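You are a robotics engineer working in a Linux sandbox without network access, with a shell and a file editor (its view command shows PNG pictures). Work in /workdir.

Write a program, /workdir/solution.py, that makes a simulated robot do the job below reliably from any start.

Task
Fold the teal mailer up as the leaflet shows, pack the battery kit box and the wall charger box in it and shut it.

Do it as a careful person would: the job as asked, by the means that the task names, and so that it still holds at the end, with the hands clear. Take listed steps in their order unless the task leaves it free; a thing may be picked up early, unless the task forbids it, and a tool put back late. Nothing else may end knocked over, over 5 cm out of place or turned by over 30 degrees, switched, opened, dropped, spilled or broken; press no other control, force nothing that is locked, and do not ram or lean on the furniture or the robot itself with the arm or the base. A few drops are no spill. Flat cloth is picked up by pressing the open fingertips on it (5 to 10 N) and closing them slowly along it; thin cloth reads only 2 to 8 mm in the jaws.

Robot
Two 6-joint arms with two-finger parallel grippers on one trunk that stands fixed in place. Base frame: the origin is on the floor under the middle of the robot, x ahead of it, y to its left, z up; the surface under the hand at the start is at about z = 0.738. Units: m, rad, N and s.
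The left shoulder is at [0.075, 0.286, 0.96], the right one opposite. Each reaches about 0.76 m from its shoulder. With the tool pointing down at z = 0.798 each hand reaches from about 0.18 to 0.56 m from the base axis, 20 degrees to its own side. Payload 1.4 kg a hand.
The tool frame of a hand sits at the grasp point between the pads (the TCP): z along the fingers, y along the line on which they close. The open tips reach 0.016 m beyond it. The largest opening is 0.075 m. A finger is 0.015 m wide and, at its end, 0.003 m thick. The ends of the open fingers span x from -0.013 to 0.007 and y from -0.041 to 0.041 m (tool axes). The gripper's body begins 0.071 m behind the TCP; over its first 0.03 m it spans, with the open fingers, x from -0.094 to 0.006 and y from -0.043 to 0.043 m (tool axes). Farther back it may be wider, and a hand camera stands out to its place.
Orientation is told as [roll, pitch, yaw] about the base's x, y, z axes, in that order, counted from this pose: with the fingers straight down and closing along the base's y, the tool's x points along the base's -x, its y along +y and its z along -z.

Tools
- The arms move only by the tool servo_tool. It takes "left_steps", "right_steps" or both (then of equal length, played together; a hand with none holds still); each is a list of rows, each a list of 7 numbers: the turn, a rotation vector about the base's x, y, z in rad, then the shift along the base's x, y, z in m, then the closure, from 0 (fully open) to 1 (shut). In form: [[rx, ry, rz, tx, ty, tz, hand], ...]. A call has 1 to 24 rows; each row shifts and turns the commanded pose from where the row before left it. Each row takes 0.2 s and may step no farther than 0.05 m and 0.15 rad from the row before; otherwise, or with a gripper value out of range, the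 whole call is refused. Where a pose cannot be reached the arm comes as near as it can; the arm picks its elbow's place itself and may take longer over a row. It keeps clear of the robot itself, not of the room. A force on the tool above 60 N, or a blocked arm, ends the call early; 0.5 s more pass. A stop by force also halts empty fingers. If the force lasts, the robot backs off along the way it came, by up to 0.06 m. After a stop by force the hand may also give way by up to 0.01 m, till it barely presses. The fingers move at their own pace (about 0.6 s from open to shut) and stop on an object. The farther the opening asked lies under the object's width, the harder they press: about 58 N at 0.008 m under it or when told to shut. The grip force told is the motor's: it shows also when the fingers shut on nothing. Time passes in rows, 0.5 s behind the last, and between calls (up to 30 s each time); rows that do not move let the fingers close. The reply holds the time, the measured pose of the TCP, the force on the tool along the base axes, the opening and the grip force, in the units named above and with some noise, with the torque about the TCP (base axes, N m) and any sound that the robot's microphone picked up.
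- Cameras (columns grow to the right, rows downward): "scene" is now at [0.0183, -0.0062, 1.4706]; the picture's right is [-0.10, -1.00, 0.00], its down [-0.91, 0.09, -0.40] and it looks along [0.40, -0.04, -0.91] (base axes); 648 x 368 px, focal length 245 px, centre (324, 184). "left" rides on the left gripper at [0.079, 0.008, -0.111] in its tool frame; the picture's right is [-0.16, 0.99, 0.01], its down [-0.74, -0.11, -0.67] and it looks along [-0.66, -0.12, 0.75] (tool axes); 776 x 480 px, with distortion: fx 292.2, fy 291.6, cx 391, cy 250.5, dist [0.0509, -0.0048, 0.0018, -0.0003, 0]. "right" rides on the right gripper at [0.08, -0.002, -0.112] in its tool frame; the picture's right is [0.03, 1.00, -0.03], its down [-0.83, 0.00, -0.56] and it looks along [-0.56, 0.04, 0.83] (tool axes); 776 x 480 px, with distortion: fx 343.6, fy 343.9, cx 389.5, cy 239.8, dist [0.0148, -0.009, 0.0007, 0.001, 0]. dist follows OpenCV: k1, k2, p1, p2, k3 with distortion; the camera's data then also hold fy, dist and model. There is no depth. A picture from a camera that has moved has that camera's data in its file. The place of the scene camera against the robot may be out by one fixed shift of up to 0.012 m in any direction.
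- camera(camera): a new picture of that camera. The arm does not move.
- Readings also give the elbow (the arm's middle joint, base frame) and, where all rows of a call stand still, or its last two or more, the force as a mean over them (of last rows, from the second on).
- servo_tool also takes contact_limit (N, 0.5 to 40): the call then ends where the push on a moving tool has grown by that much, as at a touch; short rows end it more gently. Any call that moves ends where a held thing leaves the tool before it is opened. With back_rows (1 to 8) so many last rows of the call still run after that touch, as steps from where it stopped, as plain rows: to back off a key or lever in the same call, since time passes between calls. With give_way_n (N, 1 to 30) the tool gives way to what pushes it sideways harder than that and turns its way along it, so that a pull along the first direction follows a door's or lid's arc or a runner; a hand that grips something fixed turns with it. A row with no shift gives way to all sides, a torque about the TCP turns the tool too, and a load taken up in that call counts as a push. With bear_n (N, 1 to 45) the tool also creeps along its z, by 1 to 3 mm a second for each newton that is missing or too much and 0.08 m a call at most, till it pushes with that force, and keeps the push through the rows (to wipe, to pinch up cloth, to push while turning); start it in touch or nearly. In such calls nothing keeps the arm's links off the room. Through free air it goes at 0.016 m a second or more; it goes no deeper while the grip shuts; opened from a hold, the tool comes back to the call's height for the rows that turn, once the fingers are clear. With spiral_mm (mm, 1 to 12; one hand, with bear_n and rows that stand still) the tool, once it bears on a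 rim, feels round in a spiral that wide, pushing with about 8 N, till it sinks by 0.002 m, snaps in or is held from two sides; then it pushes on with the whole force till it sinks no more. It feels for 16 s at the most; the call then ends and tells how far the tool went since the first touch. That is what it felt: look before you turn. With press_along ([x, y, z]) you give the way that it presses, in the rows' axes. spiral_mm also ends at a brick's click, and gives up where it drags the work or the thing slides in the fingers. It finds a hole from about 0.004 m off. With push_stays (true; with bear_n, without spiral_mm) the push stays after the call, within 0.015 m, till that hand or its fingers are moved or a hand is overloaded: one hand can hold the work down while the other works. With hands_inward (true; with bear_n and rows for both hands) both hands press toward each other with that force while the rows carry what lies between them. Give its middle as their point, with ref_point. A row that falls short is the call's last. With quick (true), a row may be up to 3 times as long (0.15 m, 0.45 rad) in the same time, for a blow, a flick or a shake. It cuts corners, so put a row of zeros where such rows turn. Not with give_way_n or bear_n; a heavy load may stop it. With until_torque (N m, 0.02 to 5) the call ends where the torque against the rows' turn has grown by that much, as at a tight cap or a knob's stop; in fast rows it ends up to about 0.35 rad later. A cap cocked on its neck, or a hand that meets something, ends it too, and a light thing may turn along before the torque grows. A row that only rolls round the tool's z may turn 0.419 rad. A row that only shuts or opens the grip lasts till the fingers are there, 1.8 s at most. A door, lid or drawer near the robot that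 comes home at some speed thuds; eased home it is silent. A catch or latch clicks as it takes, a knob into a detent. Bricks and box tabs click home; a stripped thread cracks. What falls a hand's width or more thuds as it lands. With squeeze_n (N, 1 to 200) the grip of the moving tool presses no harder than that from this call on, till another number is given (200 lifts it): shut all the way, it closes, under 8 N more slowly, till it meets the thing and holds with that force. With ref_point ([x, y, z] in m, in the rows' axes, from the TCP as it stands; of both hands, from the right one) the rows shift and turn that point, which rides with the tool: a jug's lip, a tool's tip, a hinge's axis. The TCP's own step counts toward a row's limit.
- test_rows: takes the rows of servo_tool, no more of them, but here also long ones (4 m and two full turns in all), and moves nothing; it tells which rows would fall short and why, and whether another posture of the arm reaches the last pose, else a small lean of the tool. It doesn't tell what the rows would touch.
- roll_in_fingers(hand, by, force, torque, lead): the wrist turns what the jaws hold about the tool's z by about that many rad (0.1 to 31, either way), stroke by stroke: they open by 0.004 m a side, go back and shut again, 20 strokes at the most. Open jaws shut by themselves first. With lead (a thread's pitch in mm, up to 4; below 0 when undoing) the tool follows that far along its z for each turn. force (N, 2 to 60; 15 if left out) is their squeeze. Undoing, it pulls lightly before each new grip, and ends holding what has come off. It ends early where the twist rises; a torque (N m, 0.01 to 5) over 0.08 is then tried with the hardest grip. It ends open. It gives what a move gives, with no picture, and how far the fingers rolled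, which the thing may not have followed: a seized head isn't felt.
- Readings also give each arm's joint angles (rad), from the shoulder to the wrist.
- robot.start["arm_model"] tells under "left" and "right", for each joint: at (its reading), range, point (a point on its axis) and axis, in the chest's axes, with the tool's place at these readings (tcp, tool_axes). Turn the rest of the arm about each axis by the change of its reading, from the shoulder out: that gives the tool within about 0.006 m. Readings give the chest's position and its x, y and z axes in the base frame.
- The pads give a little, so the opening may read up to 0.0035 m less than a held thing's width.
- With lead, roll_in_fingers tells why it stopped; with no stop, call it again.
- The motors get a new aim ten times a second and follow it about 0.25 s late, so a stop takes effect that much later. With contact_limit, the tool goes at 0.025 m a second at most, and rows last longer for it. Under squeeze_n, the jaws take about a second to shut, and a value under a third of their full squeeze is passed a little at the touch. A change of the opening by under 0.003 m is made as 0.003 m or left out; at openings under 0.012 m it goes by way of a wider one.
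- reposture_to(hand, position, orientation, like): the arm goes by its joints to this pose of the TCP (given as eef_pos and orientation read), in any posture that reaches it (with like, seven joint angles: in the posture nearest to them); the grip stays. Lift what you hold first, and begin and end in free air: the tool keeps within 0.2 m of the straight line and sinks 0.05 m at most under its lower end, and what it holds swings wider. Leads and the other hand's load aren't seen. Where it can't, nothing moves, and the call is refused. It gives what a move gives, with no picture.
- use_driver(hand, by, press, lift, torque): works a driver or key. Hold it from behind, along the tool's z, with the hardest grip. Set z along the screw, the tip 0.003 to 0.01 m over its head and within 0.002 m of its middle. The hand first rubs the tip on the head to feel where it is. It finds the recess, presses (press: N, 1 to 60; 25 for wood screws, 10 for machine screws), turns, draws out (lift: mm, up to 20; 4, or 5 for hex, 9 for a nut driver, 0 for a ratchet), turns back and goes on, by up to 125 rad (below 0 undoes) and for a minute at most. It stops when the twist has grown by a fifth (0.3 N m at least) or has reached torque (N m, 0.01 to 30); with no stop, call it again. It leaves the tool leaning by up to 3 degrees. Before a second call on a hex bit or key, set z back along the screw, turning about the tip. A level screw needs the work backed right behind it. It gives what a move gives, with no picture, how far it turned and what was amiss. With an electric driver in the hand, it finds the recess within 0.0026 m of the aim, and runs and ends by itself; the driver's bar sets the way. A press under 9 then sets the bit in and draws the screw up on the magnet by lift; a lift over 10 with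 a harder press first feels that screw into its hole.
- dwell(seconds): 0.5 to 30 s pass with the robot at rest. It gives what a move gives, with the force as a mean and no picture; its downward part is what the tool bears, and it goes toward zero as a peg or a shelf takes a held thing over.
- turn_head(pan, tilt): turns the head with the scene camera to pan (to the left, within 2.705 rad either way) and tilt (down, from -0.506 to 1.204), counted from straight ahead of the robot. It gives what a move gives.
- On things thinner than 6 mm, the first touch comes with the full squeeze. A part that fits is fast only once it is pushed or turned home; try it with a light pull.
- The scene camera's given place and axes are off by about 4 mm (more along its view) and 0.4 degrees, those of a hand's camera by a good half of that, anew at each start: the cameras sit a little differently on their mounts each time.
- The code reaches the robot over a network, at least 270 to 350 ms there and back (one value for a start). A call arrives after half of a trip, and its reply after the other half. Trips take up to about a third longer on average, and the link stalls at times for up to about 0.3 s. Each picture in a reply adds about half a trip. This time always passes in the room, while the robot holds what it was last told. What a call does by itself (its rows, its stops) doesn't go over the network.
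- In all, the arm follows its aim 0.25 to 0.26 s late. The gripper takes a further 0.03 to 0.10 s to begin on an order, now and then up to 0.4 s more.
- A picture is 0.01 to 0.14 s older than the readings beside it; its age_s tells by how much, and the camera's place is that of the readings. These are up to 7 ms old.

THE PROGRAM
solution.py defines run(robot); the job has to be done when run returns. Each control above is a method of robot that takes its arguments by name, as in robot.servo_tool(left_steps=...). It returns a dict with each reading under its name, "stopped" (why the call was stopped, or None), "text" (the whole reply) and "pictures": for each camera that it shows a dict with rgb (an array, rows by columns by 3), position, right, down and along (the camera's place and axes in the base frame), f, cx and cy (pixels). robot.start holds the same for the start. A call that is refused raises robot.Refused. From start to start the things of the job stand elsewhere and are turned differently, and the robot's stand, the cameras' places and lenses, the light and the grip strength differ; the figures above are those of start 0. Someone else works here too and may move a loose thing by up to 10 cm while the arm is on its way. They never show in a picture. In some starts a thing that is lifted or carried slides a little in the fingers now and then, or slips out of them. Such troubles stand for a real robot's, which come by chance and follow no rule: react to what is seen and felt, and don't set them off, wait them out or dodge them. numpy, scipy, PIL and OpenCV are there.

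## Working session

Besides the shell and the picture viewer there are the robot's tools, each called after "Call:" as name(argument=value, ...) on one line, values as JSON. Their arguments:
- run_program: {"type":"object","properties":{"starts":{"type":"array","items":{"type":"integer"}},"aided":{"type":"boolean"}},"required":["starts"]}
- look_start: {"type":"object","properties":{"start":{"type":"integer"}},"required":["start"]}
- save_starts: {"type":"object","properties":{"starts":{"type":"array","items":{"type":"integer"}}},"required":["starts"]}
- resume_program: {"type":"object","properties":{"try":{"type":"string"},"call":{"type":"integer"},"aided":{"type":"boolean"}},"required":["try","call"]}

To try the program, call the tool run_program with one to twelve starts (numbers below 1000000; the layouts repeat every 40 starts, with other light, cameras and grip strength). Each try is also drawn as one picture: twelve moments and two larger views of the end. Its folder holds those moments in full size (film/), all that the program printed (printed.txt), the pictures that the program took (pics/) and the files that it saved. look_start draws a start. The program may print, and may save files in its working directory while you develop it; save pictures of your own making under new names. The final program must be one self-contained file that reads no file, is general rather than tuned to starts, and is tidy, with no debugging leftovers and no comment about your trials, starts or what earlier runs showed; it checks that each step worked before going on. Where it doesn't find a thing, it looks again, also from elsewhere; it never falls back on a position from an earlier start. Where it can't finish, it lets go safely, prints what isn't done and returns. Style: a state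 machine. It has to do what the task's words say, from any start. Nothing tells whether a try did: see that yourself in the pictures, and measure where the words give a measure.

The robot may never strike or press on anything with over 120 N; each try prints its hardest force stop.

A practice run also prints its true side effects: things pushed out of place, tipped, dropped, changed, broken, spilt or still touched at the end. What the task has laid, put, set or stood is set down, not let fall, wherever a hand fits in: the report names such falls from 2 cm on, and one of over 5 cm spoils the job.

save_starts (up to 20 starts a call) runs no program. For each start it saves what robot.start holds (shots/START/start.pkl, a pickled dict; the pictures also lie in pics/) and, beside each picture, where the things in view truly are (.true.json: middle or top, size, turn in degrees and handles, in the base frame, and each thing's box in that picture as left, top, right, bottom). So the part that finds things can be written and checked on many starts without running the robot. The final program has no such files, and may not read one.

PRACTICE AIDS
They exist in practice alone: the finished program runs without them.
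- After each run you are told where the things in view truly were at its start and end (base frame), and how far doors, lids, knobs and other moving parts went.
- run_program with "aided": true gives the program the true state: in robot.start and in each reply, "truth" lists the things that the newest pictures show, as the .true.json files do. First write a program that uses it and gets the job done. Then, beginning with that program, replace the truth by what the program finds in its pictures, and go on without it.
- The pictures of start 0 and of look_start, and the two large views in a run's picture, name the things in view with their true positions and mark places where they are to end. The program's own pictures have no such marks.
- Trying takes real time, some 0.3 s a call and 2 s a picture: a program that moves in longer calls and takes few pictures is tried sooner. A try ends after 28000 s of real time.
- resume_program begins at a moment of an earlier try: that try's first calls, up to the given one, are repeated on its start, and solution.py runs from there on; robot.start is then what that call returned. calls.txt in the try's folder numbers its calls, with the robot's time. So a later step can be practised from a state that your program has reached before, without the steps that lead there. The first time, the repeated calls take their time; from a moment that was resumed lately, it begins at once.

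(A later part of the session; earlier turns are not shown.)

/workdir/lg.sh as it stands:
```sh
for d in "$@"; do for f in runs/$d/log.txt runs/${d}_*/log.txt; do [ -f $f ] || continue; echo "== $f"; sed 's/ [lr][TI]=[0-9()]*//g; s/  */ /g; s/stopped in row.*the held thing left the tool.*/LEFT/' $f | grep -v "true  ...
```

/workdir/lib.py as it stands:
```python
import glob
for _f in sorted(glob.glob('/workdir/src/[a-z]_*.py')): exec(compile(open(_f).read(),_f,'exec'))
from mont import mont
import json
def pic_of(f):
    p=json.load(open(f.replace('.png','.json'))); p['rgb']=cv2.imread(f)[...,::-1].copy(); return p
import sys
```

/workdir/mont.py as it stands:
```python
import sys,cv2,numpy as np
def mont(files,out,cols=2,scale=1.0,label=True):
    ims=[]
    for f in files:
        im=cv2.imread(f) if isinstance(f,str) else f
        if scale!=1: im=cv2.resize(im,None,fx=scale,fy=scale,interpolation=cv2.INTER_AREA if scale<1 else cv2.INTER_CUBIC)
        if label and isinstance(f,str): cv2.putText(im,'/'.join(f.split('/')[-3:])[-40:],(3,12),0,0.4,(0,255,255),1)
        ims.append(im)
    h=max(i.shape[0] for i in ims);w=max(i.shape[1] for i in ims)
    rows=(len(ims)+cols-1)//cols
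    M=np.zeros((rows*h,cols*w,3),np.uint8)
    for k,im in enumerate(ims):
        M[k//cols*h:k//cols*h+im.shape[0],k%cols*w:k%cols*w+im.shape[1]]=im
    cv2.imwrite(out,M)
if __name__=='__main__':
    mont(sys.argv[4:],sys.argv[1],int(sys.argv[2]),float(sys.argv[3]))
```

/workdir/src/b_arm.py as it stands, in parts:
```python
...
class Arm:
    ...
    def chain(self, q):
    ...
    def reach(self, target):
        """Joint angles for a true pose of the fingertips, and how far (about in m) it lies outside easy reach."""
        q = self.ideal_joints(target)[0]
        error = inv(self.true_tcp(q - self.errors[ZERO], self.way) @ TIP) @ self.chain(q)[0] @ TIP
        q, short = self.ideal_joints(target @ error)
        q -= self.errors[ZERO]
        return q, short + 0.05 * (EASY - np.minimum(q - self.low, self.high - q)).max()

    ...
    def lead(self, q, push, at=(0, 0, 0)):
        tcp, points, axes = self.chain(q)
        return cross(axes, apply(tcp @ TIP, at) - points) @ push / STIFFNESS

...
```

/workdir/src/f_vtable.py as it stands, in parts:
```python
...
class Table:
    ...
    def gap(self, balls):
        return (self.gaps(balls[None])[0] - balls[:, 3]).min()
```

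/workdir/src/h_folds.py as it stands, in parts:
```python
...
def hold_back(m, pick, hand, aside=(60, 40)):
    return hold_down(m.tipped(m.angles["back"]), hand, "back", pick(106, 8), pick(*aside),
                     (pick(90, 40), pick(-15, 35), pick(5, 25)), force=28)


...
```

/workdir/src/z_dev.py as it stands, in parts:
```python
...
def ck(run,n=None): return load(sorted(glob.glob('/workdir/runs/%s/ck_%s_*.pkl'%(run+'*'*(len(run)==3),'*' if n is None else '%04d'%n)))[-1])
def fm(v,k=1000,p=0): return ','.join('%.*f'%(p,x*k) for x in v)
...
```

```bash
cd /workdir && sh lg.sh 109_start1 109_start9 109_start12
```

```text
== runs/109_start1/log.txt
 box b 569,-122 -131 
 box w 427,-122 73 
 box w 362,-326 -91 was 360,-320 -90
91 PLAN drag l[42,6] r[30,5] 0s
 108 saw 0.97 @354,121/1.0 1s
108 PLAN drag l[30,5] r[30,5] 0s
 125 saw 0.97 @358,118/2.2 0s
161 PLAN lift_front l[22,23] r[100,10,122,19,-9] 7s
 181 saw 0.95 tilt9.0 B=10 1s
181 PLAN drag l[30,5] r[30,5] 0s
 198 saw 0.89 @388,58/2.8 1s
198 PLAN raise_front r[58,79,15,-20,-15] l[103,85,98,6,12] 6s
In state walls: the fingers have caught something
 218 saw 0.95 @386,49/0.2 tilt11.3 F=43 B=13 2s
 224 saw 0.97 tilt11.8 2s
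224 PLAN raise_front r[71,76,29,-10,-27] l[108,87,90,1,9] 8s
In state walls: the fingers have missed the card
 241 saw 0.85 @397,49/0.7 tilt29.5 F=35(42) B=29 1s
 246 saw 0.88 tilt30.3 1s
246 PLAN hold_base l[6,0,80,25,-10] 1s
 255 saw 0.90 @386,46/0.7 0s
255 PLAN drag r[45,15,62] 0s
 268 saw 0.95 @432,131/-0.8 1s
268 PLAN raise_back r[203,131,10,35,61,182,120,11,10,77] l[4,-1,60,26,-25] 9s
 280 saw 0.93 @435,130/-0.7 B=45 1s
280 PLAN crease_back r[184,121,23,29,76,21,24,75,133,82,23,4,29]M3@7 l[4,201,81,35] 14s
 299 saw 0.95 @422,128/-3.8 B=79 1s
299 PLAN crease_back r[186,122,16,17,67,26,12,72,134,82,-12,-15,28] l[0,200,87,36] 6s
 318 saw 0.95 @413,129/-6.0 1s
318 PLAN drag r[45,15,62] 0s
 331 saw 0.95 @434,133/0.2 B=77 0s
331 PLAN crease_back r[186,122,18,26,67,28,22,72,134,82,-13,-9,30]M3@6 l[-1,207,89,31] 31s
 350 saw 0.95 @426,133/-1.8 B=82 1s
350 PLAN crease_front l[-35,99,27,-14,-28] r[31,80,72,38,-3] 3s
 364 saw 0.87 @434,138/-3.7 F=81 lFE=-8 rFE=-11 1s
364 PLAN crease_front l[-34,94,22,-14,-30] r[29,82,78,37,-3] 3s
 378 saw 0.85 @441,142/-5.1 1s
378 PLAN drag l[45,15,84] 0s
 392 saw 0.87 @426,130/-0.1 0s
392 PLAN crease_back_ear l[83,1,6,51,83,4,36,28,83,55,39,-17,20] r[0,200,85,35] 2s
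 408 saw 0.87 @427,134/0.2 B=67 lBE=88 1s
408 PLAN twist_front_ear l[0,15] r[0,200,85,35] 0s
 426 saw 0.89 @427,138/0.8 lFE=85 2s
426 PLAN crease_back_ear r[83,3,5,50,83,10,35,28,83,48,35,-15,20] l[0,200,85,35] 0s
 441 saw 0.89 B=62 rBE=88 2s
441 PLAN twist_front_ear r[-2,16] l[0,200,85,35] 0s
 459 saw 0.88 rFE=85 2s
459 PLAN lift_side l[0,12] r[-12,35,45,26,12] 0s
In state sides: the fingers have caught something
 476 saw 0.89 @432,124/-0.2 1s
 482 saw 0.87 1s
482 PLAN stand_back l[195,134,9,28,55]M3@4 r[0,200,85,35] 1s
 496 saw 0.86 B=83 1s
496 PLAN fold_side l[12,18,34,55] r[-12,35,45,26,12] 1s
 [512] heard: click, click
 523 saw 0.82 @440,131/-2.1 B=88 lO=88 2s
523 PLAN lift_side r[-6,23]M3@9 l[-17,42,32,23,2] 2s
 541 saw 0.78 @440,126/-2.3 1s
541 PLAN fold_side r[12,13,34,48]O4@1 l[-13,34,41,27,3] 7s
In state sides: something is in the way of the fingers
 557 saw 0.85 0s
 562 saw 0.78 1s
END clear 562 real 1620 cpu 199
== runs/109_start9/log.txt
 box b 363,-184 -142 
 box w 614,-184 112 
66 PLAN draw_carton r[32] 0s
69 PLAN draw_carton r[32] 0s
 box w 512,-221 112 was 514,-214 112
105 PLAN drag l[30,5] r[30,5] 0s
 123 saw 0.96 @403,114/-0.7 1s
123 PLAN lift_front l[22,23] r[107,10,120,19,-16] B5@7 17s
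 140 saw 0.95 @421,111/-1.4 tilt9.9 B=11 1s
140 PLAN drag l[30,5] r[30,5] 0s
 156 saw 0.95 @412,132/3.7 tilt2.6 1s
156 PLAN raise_front r[65,86,24,-18,-18] l[107,75,72,3,9] 6s
 [168] right hand out of reach, approached as far as the arm can: row 10 (row 10: the arm would meet the other arm; s
 [169] stopped in row 4 (left hand): the arm was blocked (hand on something outside); the commanded pose is now the m
In state walls: stopped in row 4 (left hand): the arm was blocked (hand on something outside); the commanded pose is now the measured one
 [170] left hand out of reach, approached as far as the arm can: row 1 (row 1: the arm would meet the other arm; shor
 [171] left hand out of reach, approached as far as the arm can: row 1 (row 1: the arm would meet the other arm; shor
 [171] right hand out of reach, approached as far as the arm can: row 1 (row 1: the arm would meet the other arm; sho
 [172] left hand out of reach, approached as far as the arm can: row 1 (row 1: the arm would meet the other arm; shor
 [172] right hand out of reach, approached as far as the arm can: row 1 (row 1: the arm would meet the other arm; sho
 178 saw 0.64 @428,134/3.5 tilt43.6 F=-30(1) B=45(32) 1s
 186 saw 0.94 @423,133/3.9 tilt33.1 F=1 B=35 1s
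186 PLAN raise_front r[61,80,18,-10,-19] l[106,66,79,10,15] 7s
 [194] right hand out of reach, approached as far as the arm can: row 4 (row 4: the arm would meet the other arm; sho
 [195] stopped in row 5 (left hand): the arm was blocked (hand on something outside); the commanded pose is now the m
In state walls: stopped in row 5 (left hand): the arm was blocked (hand on something outside); the commanded pose is now the measured one
 [196] left hand out of reach, approached as far as the arm can: row 1 (row 1: the arm would meet the other arm; shor
 [197] left hand out of reach, approached as far as the arm can: row 1 (row 1: the arm would meet the other arm; shor
 203 saw 0.90 tilt28.1 B=29 1s
In state recover: an arm finds no free way
 211 saw 0.89 tilt28.5 1s
 218 saw 0.94 tilt28.9 1s
218 PLAN raise_front r[67,85,24,-16,-18] l[107,76,74,2,11] 7s
 237 saw 0.92 @414,130/4.7 F=43 2s
237 PLAN drag r[45,15,62] 0s
 252 saw 0.91 @418,77/1.1 1s
252 PLAN raise_back r[203,131,1,25,60,182,122,9,1,70] l[4,-1,60,25,-23] 6s
 264 saw 0.95 B=43 1s
264 PLAN crease_back r[187,124,7,15,67,20,16,70,134,82,-5,-16,30] l[0,200,86,35] 9s
 282 saw 0.95 B=77 lBE=-11 rBE=-11 2s
282 PLAN crease_back r[186,123,14,17,68,19,12,71,134,82,-15,-14,28] l[-2,200,86,36] 7s
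 301 saw 0.93 B=86 1s
301 PLAN crease_front l[-33,102,22,-24,-30] r[31,81,76,40,-7] B3@8 6s
 316 saw 0.85 F=84 lFE=-16 rFE=-18 1s
316 PLAN crease_back_ear l[83,7,10,65,84,-7,38,19,84,64,39,-19,20] r[0,200,85,35] 5s
 331 saw 0.88 B=70 lBE=83 1s
331 PLAN twist_front_ear l[0,15] r[0,200,85,35] 0s
 349 saw 0.86 lFE=84 1s
349 PLAN crease_back_ear r[83,6,3,55,83,9,35,28,83,48,35,-15,20] l[0,200,85,35] 1s
 365 saw 0.86 rBE=88 1s
365 PLAN twist_front_ear r[0,15] l[0,200,85,35] 0s
 383 saw 0.86 rFE=84 2s
383 PLAN lift_side l[0,12] r[-12,35,45,26,12] 0s
In state sides: the fingers have caught something
 402 saw 0.86 @420,70/0.9 -0) 1s
 408 saw 0.85 -0) 1s
END clear 408 real 1208 cpu 142
== runs/109_start12/log.txt
 box b 592,-67 -137 
 box w 292,-112 165 
 box b 344,-368 90 was 340,-360 -90
89 PLAN drag l[30,5] r[30,5] 0s
 107 saw 0.96 @357,87/4.4 0s
107 PLAN lift_front l[23,21] r[111,10,126,19,-17] 10s
 126 saw 0.95 tilt8.5 B=9 1s
126 PLAN raise_front r[73,81,23,-7,-20] l[107,79,79,-2,5] 5s
 144 saw 0.89 @376,82/2.2 F=38 B=28 2s
144 PLAN drag r[45,15,62] 0s
 158 saw 0.92 @419,158/0.0 1s
158 PLAN raise_back r[213,134,2,26,56,188,121,9,9,73] l[4,-1,59,27,-25] 8s
 170 saw 0.91 B=44 1s
170 PLAN crease_back r[186,123,14,24,67,24,16,74,133,82,-9,-6,34]M3@2 l[0,200,85,35] 10s
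 189 saw 0.93 B=81 lid=12 1s
189 PLAN crease_back r[186,121,8,14,66,10,4,68,134,82,-10,2,34] l[0,201,85,37] 15s
 208 saw 0.94 1s
208 PLAN crease_front r[-31,95,28,-22,-23] l[33,95,97,41,-22] B3@9 14s
 225 saw 0.87 @428,156/2.6 F=85 lFE=-5(-11) rFE=-3(-11) 1s
225 PLAN crease_back_ear l[83,0,6,44,83,8,45,34,83,5,37,-18,19] r[0,200,85,35] 2s
 241 saw 0.84 B=69 lBE=89 rFE=-8 1s
241 PLAN twist_front_ear l[0,15] r[0,200,85,35] 0s
 259 saw 0.85 lFE=84 2s
259 PLAN crease_back_ear r[83,3,7,54,83,7,36,29,83,48,35,-15,2] l[0,200,85,35] 0s
 275 saw 0.85 rBE=88 2s
275 PLAN twist_front_ear r[4,25] l[0,200,85,35] 0s
 292 saw 0.85 rFE=84 2s
292 PLAN lift_side l[0,12] r[-12,35,45,26,12] 0s
In state sides: the fingers have caught something
 310 saw 0.89 @426,149/2.3 1s
 316 saw 0.85 1s
316 PLAN drag l[45,15,84] 0s
 330 saw 0.83 @425,161/-0.4 0s
330 PLAN stand_back l[189,126,-16,10,71] r[0,200,85,35] 4s
 344 saw 0.83 B=85 0s
344 PLAN fold_side l[12,18,34,55] r[-4,35,34,32,8] 2s
 [359] heard: click, click
 370 saw 0.82 F=88 lO=88 2s
370 PLAN lift_side r[4,2]M14@9 l[-9,38,20,29,1]M5@0 5s
In state sides: the finger has slipped off the edge
 387 saw 0.82 @430,165/1.4 0s
 393 saw 0.77 1s
393 PLAN lift_side r[-7,9]M16@9 l[-10,39,13,29,2]M4@0 3s
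In state sides: there is no room for a motion
 399 saw 0.78 0s
 404 saw 0.77 1s
404 PLAN lift_side r[4,19]M15@9 l[-28,41,-7,45,-15]M15@1 B15@0 3s
 422 saw 0.79 @425,165/3.6 1s
422 PLAN fold_side r[10,11,33,53]M6@22 O12@2 l[-25,9,-6,44,12]M15@1 D9@2 B15@0 6s
 [426] left hand out of reach, approached as far as the arm can: row 9 (row 9: the arm would meet the robot's body; s
 [428] left hand out of reach, approached as far as the arm can: row 1 (row 1: the arm would meet the robot's body; s
 [429] left hand out of reach, approached as far as the arm can: row 1 (row 1: the arm would meet the robot's body; s
 [430] left hand out of reach, approached as far as the arm can: row 1 (row 1: the arm would meet the robot's body; s
In state sides: something is in the way of the fingers
 [431] left hand out of reach, approached as far as the arm can: row 1 (row 1: the arm would meet the robot's body; s
 [432] left hand out of reach, approached as far as the arm can: row 1 (row 1: the arm would meet the robot's body; s
 [433] left hand out of reach, approached as far as the arm can: row 1 (row 1: the arm would meet the robot's body; s
 [436] left hand out of reach, approached as far as the arm can: row 1 (row 1: the arm would meet the robot's body; s
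 [437] left hand out of reach, approached as far as the arm can: row 1 (row 1: the arm would meet the robot's body; s
 [438] left hand out of reach, approached as far as the arm can: row 1 (row 1: the arm would meet the robot's body; s
 [439] left hand out of reach, approached as far as the arm can: row 1 (row 1: the arm would meet the robot's body; s
 [440] left hand out of reach, approached as far as the arm can: row 1 (row 1: the arm would meet the robot's body; s
 [441] left hand out of reach, approached as far as the arm can: row 1 (row 1: the arm would meet the robot's body; s
 [442] left hand out of reach, approached as far as the arm can: row 1 (row 1: the arm would meet the robot's body; s
 [443] left hand out of reach, approached as far as the arm can: row 1 (row 1: the arm would meet the robot's body; s
 446 saw 0.83 @405,167/6.6 0s
 [447] left hand out of reach, approached as far as the arm can: row 1 (row 1: the arm would meet the robot's body; s
 [448] left hand out of reach, approached as far as the arm can: row 1 (row 1: the arm would meet the robot's body; s
 [449] left hand out of reach, approached as far as the arm can: row 1 (row 1: the arm would meet the robot's body; s
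 [450] left hand out of reach, approached as far as the arm can: row 1 (row 1: the arm would meet the robot's body; s
 [451] left hand out of reach, approached as far as the arm can: row 1 (row 1: the arm would meet the robot's body; s
 [452] left hand out of reach, approached as far as the arm can: row 1 (row 1: the arm would meet the robot's body; s
 [453] left hand out of reach, approached as far as the arm can: row 1 (row 1: the arm would meet the robot's body; s
 [454] left hand out of reach, approached as far as the arm can: row 1 (row 1: the arm would meet the robot's body; s
 [455] left hand out of reach, approached as far as the arm can: row 1 (row 1: the arm would meet the robot's body; s
In state recover: left hand out of reach, approached as far as the arm can: row 1 (row 1: the arm would meet the robot's body; short by 0.031 m and 0.122 rad)
END recover 455 real 1332 cpu 167
```

```bash
cd /workdir && cat src/g_plan.py; sed -n '1,/^class Arm/p' src/b_arm.py; sed -n '/def balls/,/def lag_terms/p' src/b_arm.py
```

```text
# ---------------------------------------------------------------- keeping clear

FROM_TIP = np.hypot(*fingers(0)[:, [0, 2]].T)
COARSE = np.r_[0:len(FROM_TIP):3, -60:0]


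class Picks:
    """Hands out a motion's free figures: each its usual value, moved within its range by the next deviation."""

    def __init__(self, deviations=()):
        self.deviations = deviations
        self.values = []

    def __call__(self, usual, spread):
        k = len(self.values)
        self.values.append(usual + spread * np.tanh(self.deviations[k] if k < len(self.deviations) else 0))
        return self.values[-1]


@dataclass
class Path:
    hand: str
    stops: list
    joints: list
    bodies: list
    lacks: np.ndarray
    values: list


class Planner:
    """Fits motions to the arms' reach and to the room that there is, and finds the ways between them."""

    def __init__(self, arms):
        self.arms = arms
        self.table = 0.74
        self.things = {}
        self.random = np.random.default_rng(0)

    def bodies(self, hand, q=None, opening=None, push=(0, 0, 0), at=(0, 0, 0)):
        """An arm where it truly is, and where the robot's own check for collisions has it."""
        arm = self.arms[hand]
        if q is None:
            q, opening, push = arm.goal_q, arm.opening, arm.push
        return arm.balls(q, opening), arm.balls(q, opening, push, at)

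    @staticmethod
    def lack_between(one, other):
        return 0.019 - min(ball_gap(a[COARSE], b[COARSE]) for a, b in zip(one, other))

    def lacks(self, bodies, mailer, touch=(), clasp=()):
        """How much room is lacking towards the mailer, the table, the robot's deck and the other things."""
        balls = bodies[0]
        depth = np.r_[FROM_TIP, np.full(len(balls) - len(FROM_TIP), 0.1)]
        free = 0.004 + 0.08 * np.minimum(depth, 0.1)
        near = np.minimum(free, 0.3 * (depth - 0.04))
        wanted = np.array([near - (name in clasp) if name in touch else free for name in NAMES + ["table"]])
        lack = wanted - np.vstack([mailer.gaps(balls), balls[:, 2] - balls[:, 3] - self.table])
        return np.array([lack[:-1].max(), lack[-1].max(), max(0.012 - deck_gap(balls), 0.024 - deck_gap(bodies[1])),
                         max((-thing.gap(balls + np.outer(free, [0, 0, 0, 1]))
                              for name, thing in self.things.items() if name not in touch), default=-1)])

    def trace(self, hand, motion, deviations=(), old=None, only=None):
        """The path for these deviations; with an old path, only some of its stops are worked out anew."""
        arm, picks = self.arms[hand], Picks(deviations)
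        stops = motion(picks, hand)
        found = list(zip(old.joints, old.bodies, old.lacks)) if old else [None] * len(stops)
        for k in only if old else range(len(stops)):
            stop = stops[k]
            q, beyond = arm.reach(stop.pose)
            bodies = self.bodies(hand, q, stop.opening, stop.force, stop.at)
            found[k] = q, bodies, np.r_[beyond, self.lacks(bodies, stop.mailer, stop.touch, stop.clasp)]
        joints, bodies, lacks = zip(*found)
        return Path(hand, stops, joints, bodies, np.array(lacks), picks.values)

    def lacks_of(self, paths, only=None):
        """All lacks of the paths, the last being those of the still hand at each stop of the moving one."""
        work, holder = paths[0], paths[-1]
        still = holder.bodies[-1] if paths[1:] else self.bodies(OTHER[work.hand])
        paired = paths[1:] and len(work.stops) == len(holder.stops)
        between = np.full(len(work.stops), -1.0)
        for k in range(sum(stop.held for stop in work.stops)) if only is None else only:
            stop = work.stops[k]
            between[k] = self.lack_between(work.bodies[k], holder.bodies[k] if paired else still) + 0.002 * np.hypot(*stop.force[:2])
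            if paths[1:] and not paired:
                between[k] = max(between[k], self.lacks(still, stop.mailer, holder.stops[-1].touch)[0])
        return np.concatenate([path.lacks.ravel() for path in paths] + [between])

    def fit(self, motions, scatter=0.0, rounds=8):
        """Paths for a motion of one hand or of each; the first moves while the second stays at its end.

        Gives the paths, the largest lack of room or reach in m, and a cost."""
        def traced(x):
            paths = [self.trace(*motion, x[owner == k]) for k, motion in enumerate(motions.items())]
            return paths, self.lacks_of(paths)

        def misfit(x, lacks):
            return np.r_[np.maximum(lacks, 0) / 0.0015, x]

        counts = []
        for hand, motion in motions.items():
            motion(picks := Picks(), hand)
            counts.append(len(picks.values))
        owner = np.repeat(range(len(counts)), counts)
        x = self.random.normal(0, scatter, len(owner))
        paths, lacks = traced(x)
        for _ in range(rounds):
            if lacks.max() < 0.001:
                break
            now, slopes = misfit(x, lacks), []
            pairs = np.flatnonzero(lacks[-len(paths[0].stops):] > -0.001)
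            for k, step in zip(owner, 0.05 * np.eye(len(x))):
                path, near = paths[k], list(paths)
                only = {*np.flatnonzero(path.lacks.max(1) > -0.001), *np.minimum(pairs, len(path.stops) - 1), len(path.stops) - 1}
                near[k] = self.trace(path.hand, motions[path.hand], (x + step)[owner == k], path, only)
                slopes.append((misfit(x + step, self.lacks_of(near, pairs)) - now) / 0.05)
            slopes = np.array(slopes)
            for damping in (0.3, 3, 20, 150):
                step = np.clip(np.linalg.solve(slopes @ slopes.T + damping * np.eye(len(x)), -slopes @ now), -0.7, 0.7)
                tried = traced(x + step)
                if np.linalg.norm(misfit(x + step, tried[1])) < 0.99 * np.linalg.norm(now):
                    x, (paths, lacks) = x + step, tried
                    break
            else:
                break
        return paths, lacks.max(), np.linalg.norm(misfit(x, lacks))

    def route(self, hand, goal, opening, mailer):
        """Joint angles to pass through on the way to the goal, or None."""
        arm, other = self.arms[hand], self.bodies(OTHER[hand])

        def bodies(q):
            balls, aimed = self.bodies(hand, q, opening)
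            if arm.cargo:
                balls = np.vstack([carry(arm.true_tcp(q, arm.way) @ TIP, arm.cargo.balls()), balls])
            return balls, aimed

        def lack(bodies):
            return max(self.lacks(bodies, mailer).max(), self.lack_between(bodies, other))

        def span(a, b):
            return np.linalg.norm((a - b) * [0.45, 0.45, 0.4, 0.25, 0.2, 0.1])

        def clear(a, b):
            steps, centres = np.linspace(a, b, 2 + int(span(a, b) / 0.012)), {}
            for k in sorted(range(len(steps)), key=lambda k: -k % 4):
                there = bodies(steps[k])
                if lack(there) > max(-0.012, *(slack - 0.15 * span(steps[k], end) for end, slack in ends)):
                    return False
                centres[k] = there[0][sure, :3]
            return not any(mailer.pierced(centres[k - 1], centres[k]) for k in range(1, len(steps)))

        nodes = [arm.goal_q, goal]
        ends = [(q, max(lack(bodies(q)), 0) + 0.003) for q in nodes]
        sure = np.all([mailer.gaps(bodies(q)[0]).min(0) > 0 for q in nodes], 0)
        if self.lack_between(self.bodies(hand, goal, opening), other) > 0.01:
            return None
        for q in nodes[:2]:
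            tips = arm.true_tcp(q, arm.way) @ TIP
            for up, back, out in ((0.05, 0, 0), (0, 0.05, 0), (0.1, 0.02, 0), (0.02, 0.1, 0), (0.06, 0.03, 0.1),
                                  (0.17, 0.03, 0), (0.12, 0.03, 0.2)):
                nodes.append(arm.solve(pose([0, SIDE[hand] * out, up]) @ tips @ pose([0, 0, -back]), q, margin=0.15)[0])
        nodes.append(arm.rest)
        nodes += [np.clip(nodes[k % len(nodes)] + self.random.normal(0, 0.25, 6), arm.low + 0.15, arm.high - 0.15)
                  for k in range(34)]
        queue, reached = [(0, 0, [0])], set()
        while queue:
            _, length, way = heapq.heappop(queue)
            if way[-1] in reached or (way[1:] and not clear(nodes[way[-2]], nodes[way[-1]])):
                continue
            if way[-1] == 1:
                return [nodes[k] for k in way[1:]]
            reached.add(way[-1])
            for k in set(range(len(nodes))) - reached:
                further = length + span(nodes[way[-1]], nodes[k]) + 0.01
                heapq.heappush(queue, (further + 1.3 * span(nodes[k], goal), further, way + [k]))
        return None

# ---------------------------------------------------------------- arms

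JOINTS = [0, 1, 3, 4, 5, 6]
TOOL_DOWN = np.diag([-1.0, 1.0, -1.0])
TIP = pose([0, 0, 0.016])
WIDE = 75.0
EASY = np.array([0.16, 0.16, 0.43, 0.16, 0.3, 0.16])
STIFFNESS = np.array([80.0, 80, 80, 10, 10, 10])

# An arm's errors: joint zeros, base pose, sag under load, link lengths, play, camera mount.
ZERO, BASE, SAG, LENGTH, PLAY, MOUNT = (slice(0, 6), slice(6, 12), slice(12, 18), slice(18, 21),
                                        slice(21, 27), slice(27, 33))
ERROR_MEAN = np.r_[np.zeros(12), 0, 0.001, 0.0005, 0.007, 0.007, 0.005, np.zeros(3), np.full(6, -0.0015),
                   np.zeros(6)]
ERROR_SPREAD = np.r_[0.02, 0.02, 0.02, 0.05, 0.04, 0.04, np.full(3, 0.012), np.full(3, 0.015),
                     1e-6, 0.001, 0.002, 0.005, 0.005, 0.005, np.full(3, 0.005), np.full(6, 0.0012),
                     0.002, 0.002, 0.003, np.full(3, 0.004)]


def finger_balls():
    """Balls (x, y, z, radius) that fill one shut finger, in the fingertip's frame."""
    balls = []
    for depth in (1, 4, 7, 11, 16, 22, 29, 37, 46, 56, 67, 78):
        thick = np.interp(depth, [0, 20, 50, 70], [2, 7.5, 21, 29])
        back = np.interp(depth, [0, 51, 62, 70], [-7, -50, -68, -92])
        radius = min(thick / 2, 6)
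        for x in np.linspace(6 - radius, back + radius, 3 + depth // 12):
            balls += [(x, y, -depth, radius) for y in {radius, thick - radius}]
    return np.array(balls) * MM


FINGER = finger_balls()
PALM = np.array([(x, y, -97, 11) for x in np.linspace(-83, -5, 5) for y in np.linspace(-37, 37, 5)]
                + [(-44, 0, z, 30) for z in range(-125, -190, -15)] + [(-80, 0, -114, 17)]) * MM
DECK = np.array([[-0.2, -0.45, 0.795], [0.15, 0.45, 0.855]])
SHOULDER = {hand: np.array([0.06, 0.3 * side]) for hand, side in SIDE.items()}
POSTS = np.array([(*spot, z, 0.06) for spot in SHOULDER.values() for z in (0.87, 0.92, 0.97)]
                 + [(0, 0, z, 0.05) for z in np.arange(0.9, 1.5, 0.05)])


def fingers(opening):
    finger = FINGER + [0, opening / 2 * MM, 0, 0]
    return np.vstack([finger, finger * [1, -1, 1, 1]])


def carry(t, balls):
    return np.c_[apply(t, balls[:, :3]), balls[:, 3]]


def ball_gap(a, b):
    return (cdist(a[:, :3], b[:, :3]) - a[:, 3:] - b[:, 3]).min()


def block_gap(balls, low, high):
    outside = np.maximum(low - balls[:, :3], balls[:, :3] - high)
    return (np.linalg.norm(np.maximum(outside, 0), axis=1) + np.minimum(outside.max(1), 0) - balls[:, 3]).min()


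def deck_gap(balls):
    """How far an arm is from the robot's trunk, from the wrist on."""
    return min(block_gap(balls[:-14], *DECK), ball_gap(balls[:-14:2], POSTS))


def read_pose(reply, hand):
    turn = Rotation.from_euler("xyz", reply[hand + "_orientation"]).as_matrix()
    return pose(reply[hand + "_eef_pos"], turn @ TOOL_DOWN)


class Arm:
    def balls(self, q, opening, push=None, at=(0, 0, 0)):
        """Balls that fill the arm; with a push, where the robot takes its aim for that to lie."""
        tcp, p, axes = self.chain(q + (self.errors[ZERO] if push is None else self.lead(q, push, at)))
        wrist = unit(p[4] - p[5] + 0.0353 * tcp[:3, 2])
        links = [(*(p[4] + u * wrist), 0.032) for u in (0.012, 0.036)]
        links += [(*(p[3] + u * axes[3]), 0.034) for u in (-0.012, 0.012)] + [(*(p[3] + p[4]) / 2, 0.03)]
        along = unit(p[3] - p[2])
        elbow = p[2] + 0.022 * along + 0.042 * cross(along, axes[2])
        links = np.vstack([links, np.linspace([*elbow, 0.075], [*p[3], 0.025], 9)[:-1],
                           np.linspace([*p[1], 0.045], [*p[2], 0.045], 6)])
        true = self.true_tcp(q, self.way) if push is None else tcp
        return np.vstack([carry(true @ TIP, self.hand_balls(opening)), carry(true @ inv(tcp), links)])

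    def solve(self, target, q, forward=None, margin=0.05):
        """Joint angles near q that bring the fingertips to the target, and by how much they miss it."""
        forward = forward or (lambda q: self.true_tcp(q, self.way) @ TIP)
        last = np.inf
        for k in range(25):
            shift, turn = gap(forward(q), target)
            miss = np.r_[shift, 0.2 * turn]
            if miss @ miss < 1e-9 or (k > 5 and abs(miss @ miss - last) < 0.02 * last):
                break
            last = miss @ miss
            jac = self.jacobian(q)[1] * np.r_[1, 1, 1, 0.2, 0.2, 0.2][:, None]
            step = jac.T @ np.linalg.solve(jac @ jac.T + 2e-5 * np.eye(6), miss)
            q = np.clip(q + step * min(1, 0.4 / np.abs(step).max()), self.low + margin, self.high - margin)
        return q, np.sqrt(miss @ miss)

    def ideal_joints(self, target):
        """The joint angles of a faultless arm without stops for a pose of the fingertips, and how far it falls short."""
        q, p, axes = self.q0.copy(), self.points, self.axes
        centre = p[5] + axes[5] * ((p[4] - p[5]) @ axes[5])
        upper, fore, short = np.linalg.norm([p[2] - p[1], p[3] - p[2], centre - p[3]], axis=1)
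        moved = target @ inv(self.tcp0 @ TIP)
        turns = [turn_about(axes[0], centre - p[0], apply(moved, centre) - p[0])]
        back = rotv(-turns[0] * axes[0])
        wrist, rot = p[0] + back @ (apply(moved, centre) - p[0]), back @ moved[:3, :3]
        along = rot @ self.tcp0[:3, 2]
        span = wrist - short * unit(along - (along @ axes[1]) * axes[1]) - p[1]
        bend = np.arccos(np.clip((span @ span - upper ** 2 - fore ** 2) / (2 * upper * fore), -0.99, 0.99))
        elbow = bend - turn_about(axes[2], p[2] - p[1], p[3] - p[2])
        turns += [turn_about(axes[1], p[2] - p[1] + rotv(elbow * axes[2]) @ (p[3] - p[2]), span), elbow]
        done = rotv(turns[1] * axes[1]) @ rotv(elbow * axes[2])
        for j, was, wanted in ((3, cross(axes[1], self.tcp0[:3, 2]), cross(axes[1], along)), (4, self.tcp0[:3, 2], along),
                               (5, self.tcp0[:3, 0], rot @ self.tcp0[:3, 0])):
            turns.append(turn_about(axes[j], was, done.T @ wanted))
            done = done @ rotv(turns[j] * axes[j])
        middle = (self.low + self.high) / 2
        return middle + wrap(q + turns - middle), max(0, np.linalg.norm(span) - 0.995 * (upper + fore))

    def reach(self, target):
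        """Joint angles for a true pose of the fingertips, and how far (about in m) it lies outside easy reach."""
        q = self.ideal_joints(target)[0]
        error = inv(self.true_tcp(q - self.errors[ZERO], self.way) @ TIP) @ self.chain(q)[0] @ TIP
        q, short = self.ideal_joints(target @ error)
        q -= self.errors[ZERO]
        return q, short + 0.05 * (EASY - np.minimum(q - self.low, self.high - q)).max()

    def solve_read(self, target, q):
        return self.solve(target, q, lambda q: self.chain(q)[0], -0.05)[0]

    def lag_terms(self, q):
```

```bash
cd /workdir && awk '$1>=69 && $1<=76 || $1>=108 && $1<=117 || $1>=134 && $1<=142' runs/109_start37/moves.txt | cut -c1-100; echo; awk '$1>=80 && $1<=146' runs/109_start23/moves.txt | cut -c1-100; echo; awk '$1>=80 && $1<=101' runs/109_start30/moves.txt | cut -c1-100; sed -n '128,146p' runs/109_start23/calls.txt | cut -c1-110
```

```text
70 |l 165,-260,20 e-4.2,7.7,-13.2 F1,-1,2 p0,0,0 w47.2 q0.55
72 |l 107,-239,115 e0.2,-0.7,0.1 F2,-5,0 p0,0,0 w59.2 q0.93
74 |r -568,-424,302 e0.1,-2.2,0.3 F1,3,-2 p0,0,0 w0.0 q1.39
112 |l 113,-230,24 e-6.0,8.3,-15.2 F1,0,0 p0,0,0 w75.0 q0.61
114 |l 142,-186,129 e5.0,-5.1,4.1 F1,-1,-1 p0,0,0 w75.0 q0.59
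116 |r -569,-425,303 e0.3,-2.1,0.5 F1,3,-3 p0,0,0 w0.0 q1.38
137 |l 106,-226,3 e-5.8,9.1,-3.6 F2,-1,7 p0,0,0 w74.6 q0.63
139 |l 131,-188,116 e5.5,-6.3,6.8 F-0,1,-1 p0,0,0 w74.9 q0.64
141 |r -566,-422,299 e0.9,-0.9,-1.4 F0,2,-2 p0,0,0 w0.0 q1.40

84 |r 214,-191,20 e-7.5,-3.5,-19.3 F2,3,-0 p0,0,0 w75.0 q0.53
86 |l -50,157,296 e0.0,-0.3,-1.5 F-0,-2,-2 p0,0,0 w0.0 q1.38
88 |r 173,-207,136 e3.6,4.5,7.8 F4,3,-0 p0,0,0 w75.0 q0.99
105 |r 224,-189,43 e2.1,0.8,4.1 F1,1,1 p0,0,0 w75.0 q0.50
109 |r 224,-188,18 e2.5,2.0,10.9 F-1,-2,1 p0,0,0 w75.0 q0.57
111 |l -44,156,295 e1.5,2.0,-4.6 F-2,-1,-2 p0,0,0 w0.0 q1.39
113 |r 180,-208,125 e3.7,3.4,8.2 F4,4,1 p0,0,0 w75.0 q1.05
130 |r 223,-190,42 e0.9,0.1,3.7 F-0,1,2 p0,0,0 w74.5 q0.49
134 |r 222,-191,14 e0.5,-0.9,7.3 F-0,-1,1 p0,0,0 w74.5 q0.61
139 |r 220,-193,53 e-1.9,-3.0,-4.0 F-3,-3,-0 p0,0,0 w45.4 q0.50
145 |r 12,-843,19 e-0.3,0.3,0.3 F0,0,2 p0,0,0 w45.6 q2.62
146 |r 22,-852,17 e9.7,-8.9,10.9 F-1,1,4 p0,0,0 w45.4 q2.62

82 |r -133,-286,41 e-0.3,-1.0,2.0 F1,1,1 p0,0,0 w74.7 q1.51
85 |r -134,-284,7 e-1.1,0.7,-0.2 F-1,0,2 p0,0,0 w74.7 q1.54
90 |r -138,-284,55 e-4.8,0.5,-2.4 F0,1,-1 p0,0,0 w30.7 q1.49
92 |r -133,-286,23 e0.3,-0.7,4.0 F-0,-0,4 p0,0,0 w0.0 q1.53
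96 |r -131,-285,21 e1.9,-0.5,15.0 F0,0,14 p0,0,0 w0.0 q1.53
98 |r -136,-284,47 e-2.9,1.4,-9.8 F0,-0,-2 p0,0,0 w75.0 q1.50
100 |l 14,402,309 e3.4,1.9,-0.6 F-2,-0,-2 p0,0,0 w0.0 q1.39
128 250.9 s servo_tool
129 251.2 s camera
130 252.9 s servo_tool
131 254.1 s servo_tool
132 255.2 s servo_tool
133 256.3 s servo_tool
134 257.7 s servo_tool
135 258.8 s servo_tool
136 260.0 s servo_tool
137 261.0 s servo_tool
138 264.0 s servo_tool
139 265.9 s servo_tool
140 269.7 s servo_tool
141 272.9 s servo_tool
142 273.9 s servo_tool
143 275.0 s servo_tool
144 275.3 s camera
145 276.9 s servo_tool
146 278.4 s servo_tool
```

```bash
cd /workdir && ls runs/109_start23/film; ls runs/109_start23/pics | grep png | tr '\n' ' ' | cut -c1-1500; sed -n '/^class Carton/,/^def /p' src/d_blank.py; grep -n "CARTONS =" src/*.py
```

```text
00_0s.png
01_40s.png
02_65s.png
03_108s.png
04_129s.png
05_177s.png
06_198s.png
07_253s.png
08_303s.png
09_405s.png
10_450s.png
11_476s.png
000_left.png 000_right.png 000_scene.png 003_scene.png 007_left.png 009_left.png 012_left.png 014_left.png 017_left.png 020_left.png 022_left.png 025_left.png 031_right.png 033_right.png 036_right.png 038_right.png 041_right.png 044_right.png 046_right.png 049_right.png 055_right.png 065_scene.png 074_scene.png 075_right.png 080_left.png 084_left.png 097_scene.png 098_left.png 104_right.png 111_left.png 112_right.png 113_scene.png 117_left.png 119_right.png 120_scene.png 122_scene.png 123_left.png 128_right.png 139_left.png 140_right.png 141_scene.png 145_left.png 146_right.png 147_scene.png 149_scene.png 150_left.png 154_right.png 171_scene.png 178_scene.png 179_right.png 183_scene.png 195_left.png 196_right.png 197_scene.png 201_left.png 204_left.png 206_left.png 208_left.png 210_left.png 213_left.png 215_left.png 217_left.png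 221_right.png 223_right.png 225_right.png 227_right.png 229_right.png 232_right.png 234_right.png 236_right.png 243_left.png 244_right.png 245_scene.png 248_left.png 249_right.png 250_scene.png 254_left.png 255_right.png 256_scene.png 259_left.png 260_right.png 261_scene.png 
class Carton:
    """A box to be packed: the pose of the middle of its underside, with x along its length, and its size."""
    name: str
    place: np.ndarray
    size: np.ndarray

    @property
    def heading(self):
        return np.arctan2(self.place[1, 0], self.place[0, 0])

    def points(self, shares):
        return apply(self.place, np.multiply(shares, self.size))

    def facing(self, heading):
        """The same box with its x turned end for end if that is nearer to the heading."""
        return replace(self, place=self.place @ pose(rot=rotv(np.pi * (np.cos(self.heading - heading) < 0) * EZ)))

    def gap(self, balls):
        return block_gap(carry(inv(self.place), balls), self.size * [-0.5, -0.5, 0], self.size * [0.5, 0.5, 1])

    def balls(self):
        radius = self.size[2] / 2
        x, y = self.size[:2] / 2 - 0.7 * radius
        return carry(self.place, np.array([(u, v, radius, radius) for u in np.linspace(-x, x, 6) for v in (-y, 0, y)]))
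src/d_blank.py:129:CARTONS = {"battery kit box": (0.104, 0.052, 0.018), "wall charger box": (0.082, 0.046, 0.026)}
```

```bash
cd /workdir && P=runs/109_start23/pics; python3 mont.py tmp/v.png 2 0.8 $P/154_right.png $P/171_scene.png $P/179_right.png runs/109_start23/film/07_253s.png
```

```text
(no output)
```

View /workdir/tmp/v.png

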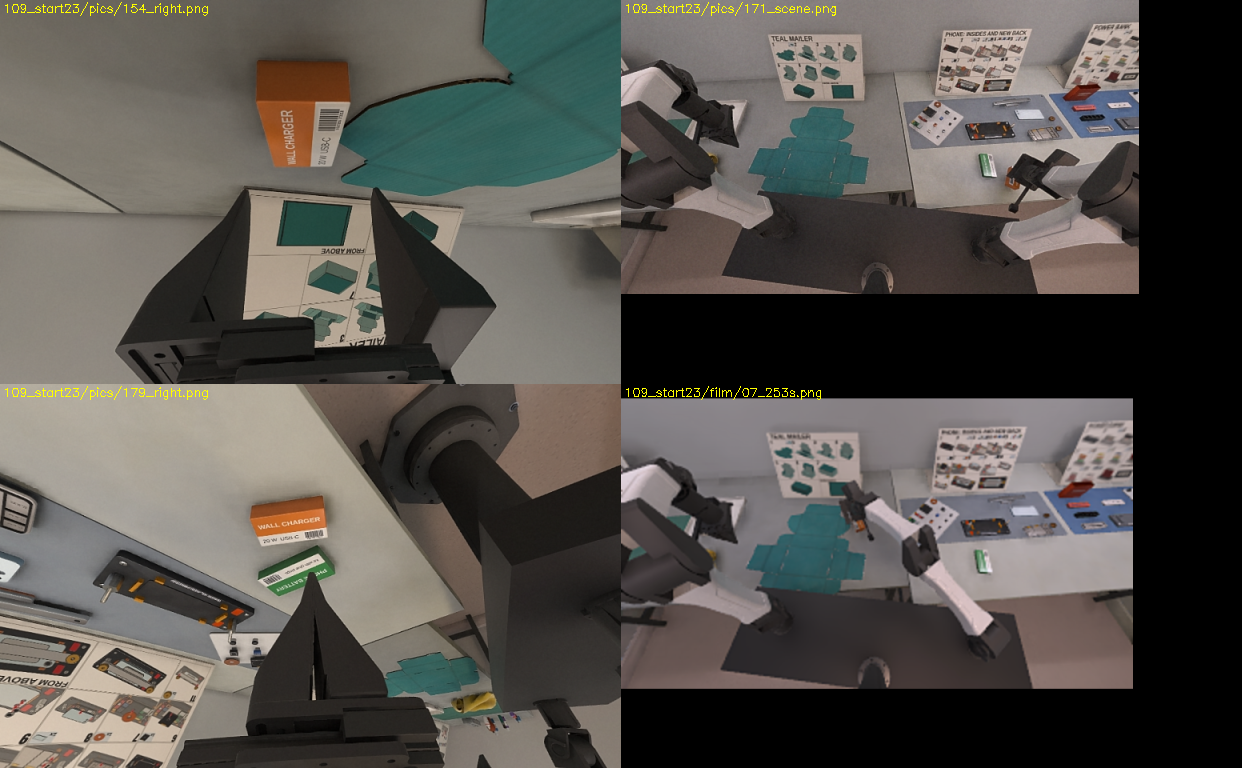

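```bash
cd /workdir && awk '$1>=162 && $1<=172 || $1>=232 && $1<=241' runs/109_start30/moves.txt | cut -c1-150; echo; awk '$1>=124 && $1<=135 || $1>=157 && $1<=170' runs/109_start9/moves.txt | cut -c1-150; sed -n '/def lag_terms/,/def row_to/p' src/b_arm.py;  sed -n '/def learn_lag/,/def calibrate/p' src/b_arm.py; grep -l "blocked" runs/*/log.txt | tr '\n' ' '
```

```text
164 |r 104,-9,-7 e-4.9,-3.5,-9.7 F3,2,27 p0,0,-28 w0.0 q0.65
167 |l -110,21,12 e-3.2,2.3,-0.8 F0,1,1 p0,0,0 w74.7 q2.46 |r 104,-10,-7 e-4.9,-3.9,-9.9 F-2,-1,28 p0,0,-28 w0.0 q0.65
171 |l -110,24,13 e-4.2,4.7,-2.5 F-0,-1,-0 p6,0,1 w58.9 q2.45 |r 112,-3,12 e3.4,2.3,9.3 F-5,-4,3 p-3,-0,-28 w0.0 q0.67
234 |r 96,-15,-7 e-5.1,-2.8,-10.2 F3,3,27 p0,0,-28 w0.0 q0.74
237 |l -109,21,11 e-2.9,1.5,-0.6 F1,0,2 p0,0,0 w75.0 q2.44 |r 96,-15,-7 e-5.1,-2.9,-10.4 F1,2,27 p0,0,-28 w0.0 q0.74
239 |l -106,24,11 e0.2,5.5,-3.0 F-6,1,-3 p6,0,1 w59.2 q2.43 |r 95,-11,-7 e-6.2,0.7,-10.2 F5,2,27 p-3,-0,-28 w0.0 q0.74
240 |l -66,20,112 e49.3,0.6,76.6 F-1,-0,-0 p0,0,0 w58.6 q2.15 |r 99,-5,12 e-1.4,6.0,8.7 F-4,-5,3 p0,0,-28 w0.0 q0.75

126 |r 94,-18,-5 e-13.2,-7.3,-8.7 F2,4,32 p0,0,-28 w0.0 q0.65
129 |l -108,17,13 e-1.4,-0.1,-0.5 F-1,1,1 p0,0,0 w75.0 q2.48 |r 94,-18,-5 e-13.1,-7.6,-8.8 F1,2,32 p0,0,-28 w0.0 q0.65
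131 |l -107,23,14 e-0.8,5.7,-1.4 F-7,2,-3 p6,0,1 w59.8 q2.48 |r 93,-15,-5 e-14.4,-5.1,-8.6 F0,-3,31 p-3,-0,-28 w0.0 q0.65
133 |l -114,17,39 e1.7,-0.4,1.3 F2,0,-1 p0,0,0 w59.2 q2.48 |r 95,-19,-6 e-12.7,-8.2,-9.0 F-0,-1,31 p0,0,-28 w0.0 q0.64
134 |r 106,-12,37 e-1.0,-2.0,-1.2 F-1,-1,-3 p0,0,0 w0.0 q0.59
159 |l 103,76,-2 e-3.9,0.8,-3.7 F1,0,30 p0,0,-28 w0.0 q0.96
162 |l 103,76,-1 e-3.8,0.6,-3.2 F0,-0,30 p0,0,-28 w0.0 q0.96 |r -118,-62,31 e-1.3,-3.2,-1.9 F1,0,1 p0,0,0 w46.3 q2.01
169 |l 103,76,2 e-3.8,1.3,-0.1 F-6,2,3 p0,0,-28 w0.0 q0.79 |r -22,-61,171 e-4.7,-2.5,3.5 F-1,-1,-1 p0,0,0 w8.6 q1.53
    def lag_terms(self, q):
        load = self.load(q)
        return np.c_[np.ones(6), load, self.way, self.way * np.abs(load)]

    def lead(self, q, push, at=(0, 0, 0)):
        tcp, points, axes = self.chain(q)
        return cross(axes, apply(tcp @ TIP, at) - points) @ push / STIFFNESS

    def compliance(self):
        return np.array([self.jacobian(self.goal_q)[1][:3] @ self.lead(self.goal_q, axis) for axis in np.eye(3)]).T

    def row_to(self, q):
    def learn_lag(self):
        terms = self.lag_terms(self.q)
        for j in np.flatnonzero(np.abs(self.way) > 0.99):
            gain = self.lag_cov[j] @ terms[j]
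            gain /= terms[j] @ gain + 0.004 ** 2
            self.lag[j] += gain * np.clip(self.aim_q[j] - self.q[j] - terms[j] @ self.lag[j], -0.03, 0.03)
            self.lag_cov[j] -= np.outer(gain, terms[j] @ self.lag_cov[j])
            self.lag_cov[j, 0, 0] += 0.0005 ** 2

    def calibrate(self, camera, cov):
runs/081_start2/log.txt runs/093_start1/log.txt runs/093_start23/log.txt runs/101_start37/log.txt runs/109_start30/log.txt runs/109_start9/log.txt 
```

```bash
cd /workdir && grep -B1 "\] stopped.*blocked" runs/081_start2/log.txt runs/093_start1/log.txt runs/093_start23/log.txt runs/101_start37/log.txt | cut -c1-150; cat > tmp/q1.py <<'E'
from lib import *
class Fix:
    def __init__(s,v): s.v=list(v); s.values=[]
    def __call__(s,a,b): return s.v.pop(0)
for run,n,hand,v,res in [('109_start30',161,'right',[109,6,124,17,-20],'X'),('109_start30',231,'right',[101,12,128,20,-20],'X'),('109_start9',123,'right',[107,10,120,19,-16],'ok'),('109_start1',161,'right',[100,10,122,19,-9],'ok'),('109_start12',107,'right',[111,10,126,19,-17],'ok'),('100_start23',200,'right',[112,93,90,3,-12],'ok'),('109_start9',156,'left',[107,75,72,3,9],'ok')]:
    job=ck(run,n); a=job.arms[hand]; st=hold_back(job.mailer,Fix(v),hand)[-1]; q=a.reach(st.pose)[0]
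    out=[]
    for f in ([0,0,-28],[-3,0,-28]):
        l=a.lead(q,np.array(f)); s,t=gap(a.chain(q)[0],a.chain(q+l)[0]); out.append('%.0f mm %.2f rad %s q2=%.2f'%(np.linalg.norm(s)*1000,np.linalg.norm(t),fm(l,100),(q+l)[2]))
    print(run,res,*out, fm(np.minimum(q+l-a.low,a.high-q-l),100))
E
PYTHONPATH=. python3 tmp/q1.py
```

```text
runs/081_start2/log.txt-   [397] left hand out of reach, approached as far as the arm can: row 1 (row 1: the arm would meet the robot's body; s
runs/081_start2/log.txt:   [397] stopped in row 2 (right hand): the arm was blocked (hand on something outside); the commanded pose is now the 
--
runs/093_start1/log.txt-218 PLAN tip_base r[10,0] l[96,45,41,15]  3s
runs/093_start1/log.txt:   [227] stopped in row 16 (right hand): the arm was blocked; the commanded pose is now the measured one
--
runs/093_start23/log.txt-228 PLAN tip_base r[10,0] l[96,45,41,15]  3s
runs/093_start23/log.txt:   [236] stopped in row 16 (right hand): the arm was blocked; the commanded pose is now the measured one
--
runs/101_start37/log.txt-   [214] right hand out of reach, approached as far as the arm can: row 1 (row 1: the arm would meet the other arm; sho
runs/101_start37/log.txt:   [214] stopped in row 1 (left hand): the arm was blocked (hand on something outside); the commanded pose is now the mTraceback (most recent call last):
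  File "/workdir/tmp/q1.py", line 1, in <module>
    from lib import *
  File "/workdir/lib.py", line 2, in <module>
    for _f in sorted(glob.glob('/workdir/src/[a-z]_*.py')): exec(compile(open(_f).read(),_f,'exec'))
                                                            ~~~~^^^^^^^^^^^^^^^^^^^^^^^^^^^^^^^^^^^^
  File "/workdir/src/a_math.py", line 9, in <module>
    import cv2
ModuleNotFoundError: No module named 'cv2'
```

```bash
cd /workdir && python3 - < tmp/q1.py; grep -h "blocked" runs/*/log.txt | cut -c1-130 | sort | uniq -c | head -0;  grep -rh "blocked" runs/*/printed.txt | cut -c1-200 | head
```

```text
109_start30 X 225 mm 0.64 rad 0,21,12,29,4,5 q2=0.81 239 mm 0.71 rad 2,22,13,34,-0,6 q2=0.81 229,54,78,44,122,58
109_start30 X 222 mm 0.63 rad 0,21,12,28,7,5 q2=0.89 236 mm 0.70 rad 2,22,13,33,3,6 q2=0.90 230,59,86,48,119,54
109_start9 ok 212 mm 0.60 rad 0,21,12,26,2,4 q2=0.72 226 mm 0.67 rad 2,21,13,31,-2,5 q2=0.73 226,53,70,38,124,69
109_start1 ok 159 mm 0.41 rad 0,19,10,11,3,2 q2=0.69 171 mm 0.48 rad 1,20,11,16,-1,3 q2=0.70 225,54,67,31,123,65
109_start12 ok 183 mm 0.51 rad 0,19,11,20,5,3 q2=1.07 197 mm 0.58 rad 1,20,12,25,1,4 q2=1.08 229,72,104,52,122,61
100_start23 ok 130 mm 0.30 rad 0,18,9,0,-14,3 q2=0.70 142 mm 0.37 rad 1,18,10,6,-17,4 q2=0.71 215,59,67,41,151,179
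109_start9 ok 91 mm 0.11 rad 0,15,7,-12,-4,-2 q2=1.01 101 mm 0.20 rad 0,16,8,-5,-6,-0 q2=1.02 280,76,99,45,137,108
   [40] stopped in row 8 (left hand): the arm was blocked (hand on something outside); the commanded pose is now the measured one
[] stopped in row 8 (left hand): the arm was blocked (hand on something outside); the commanded pose is now the measured one
   [236] stopped in row 7 (left hand): the arm was blocked (forearm on something outside); the commanded pose is now the measured one
<run_path>.Trouble: stopped in row 7 (left hand): the arm was blocked (forearm on something outside); the commanded pose is now the measured one
```

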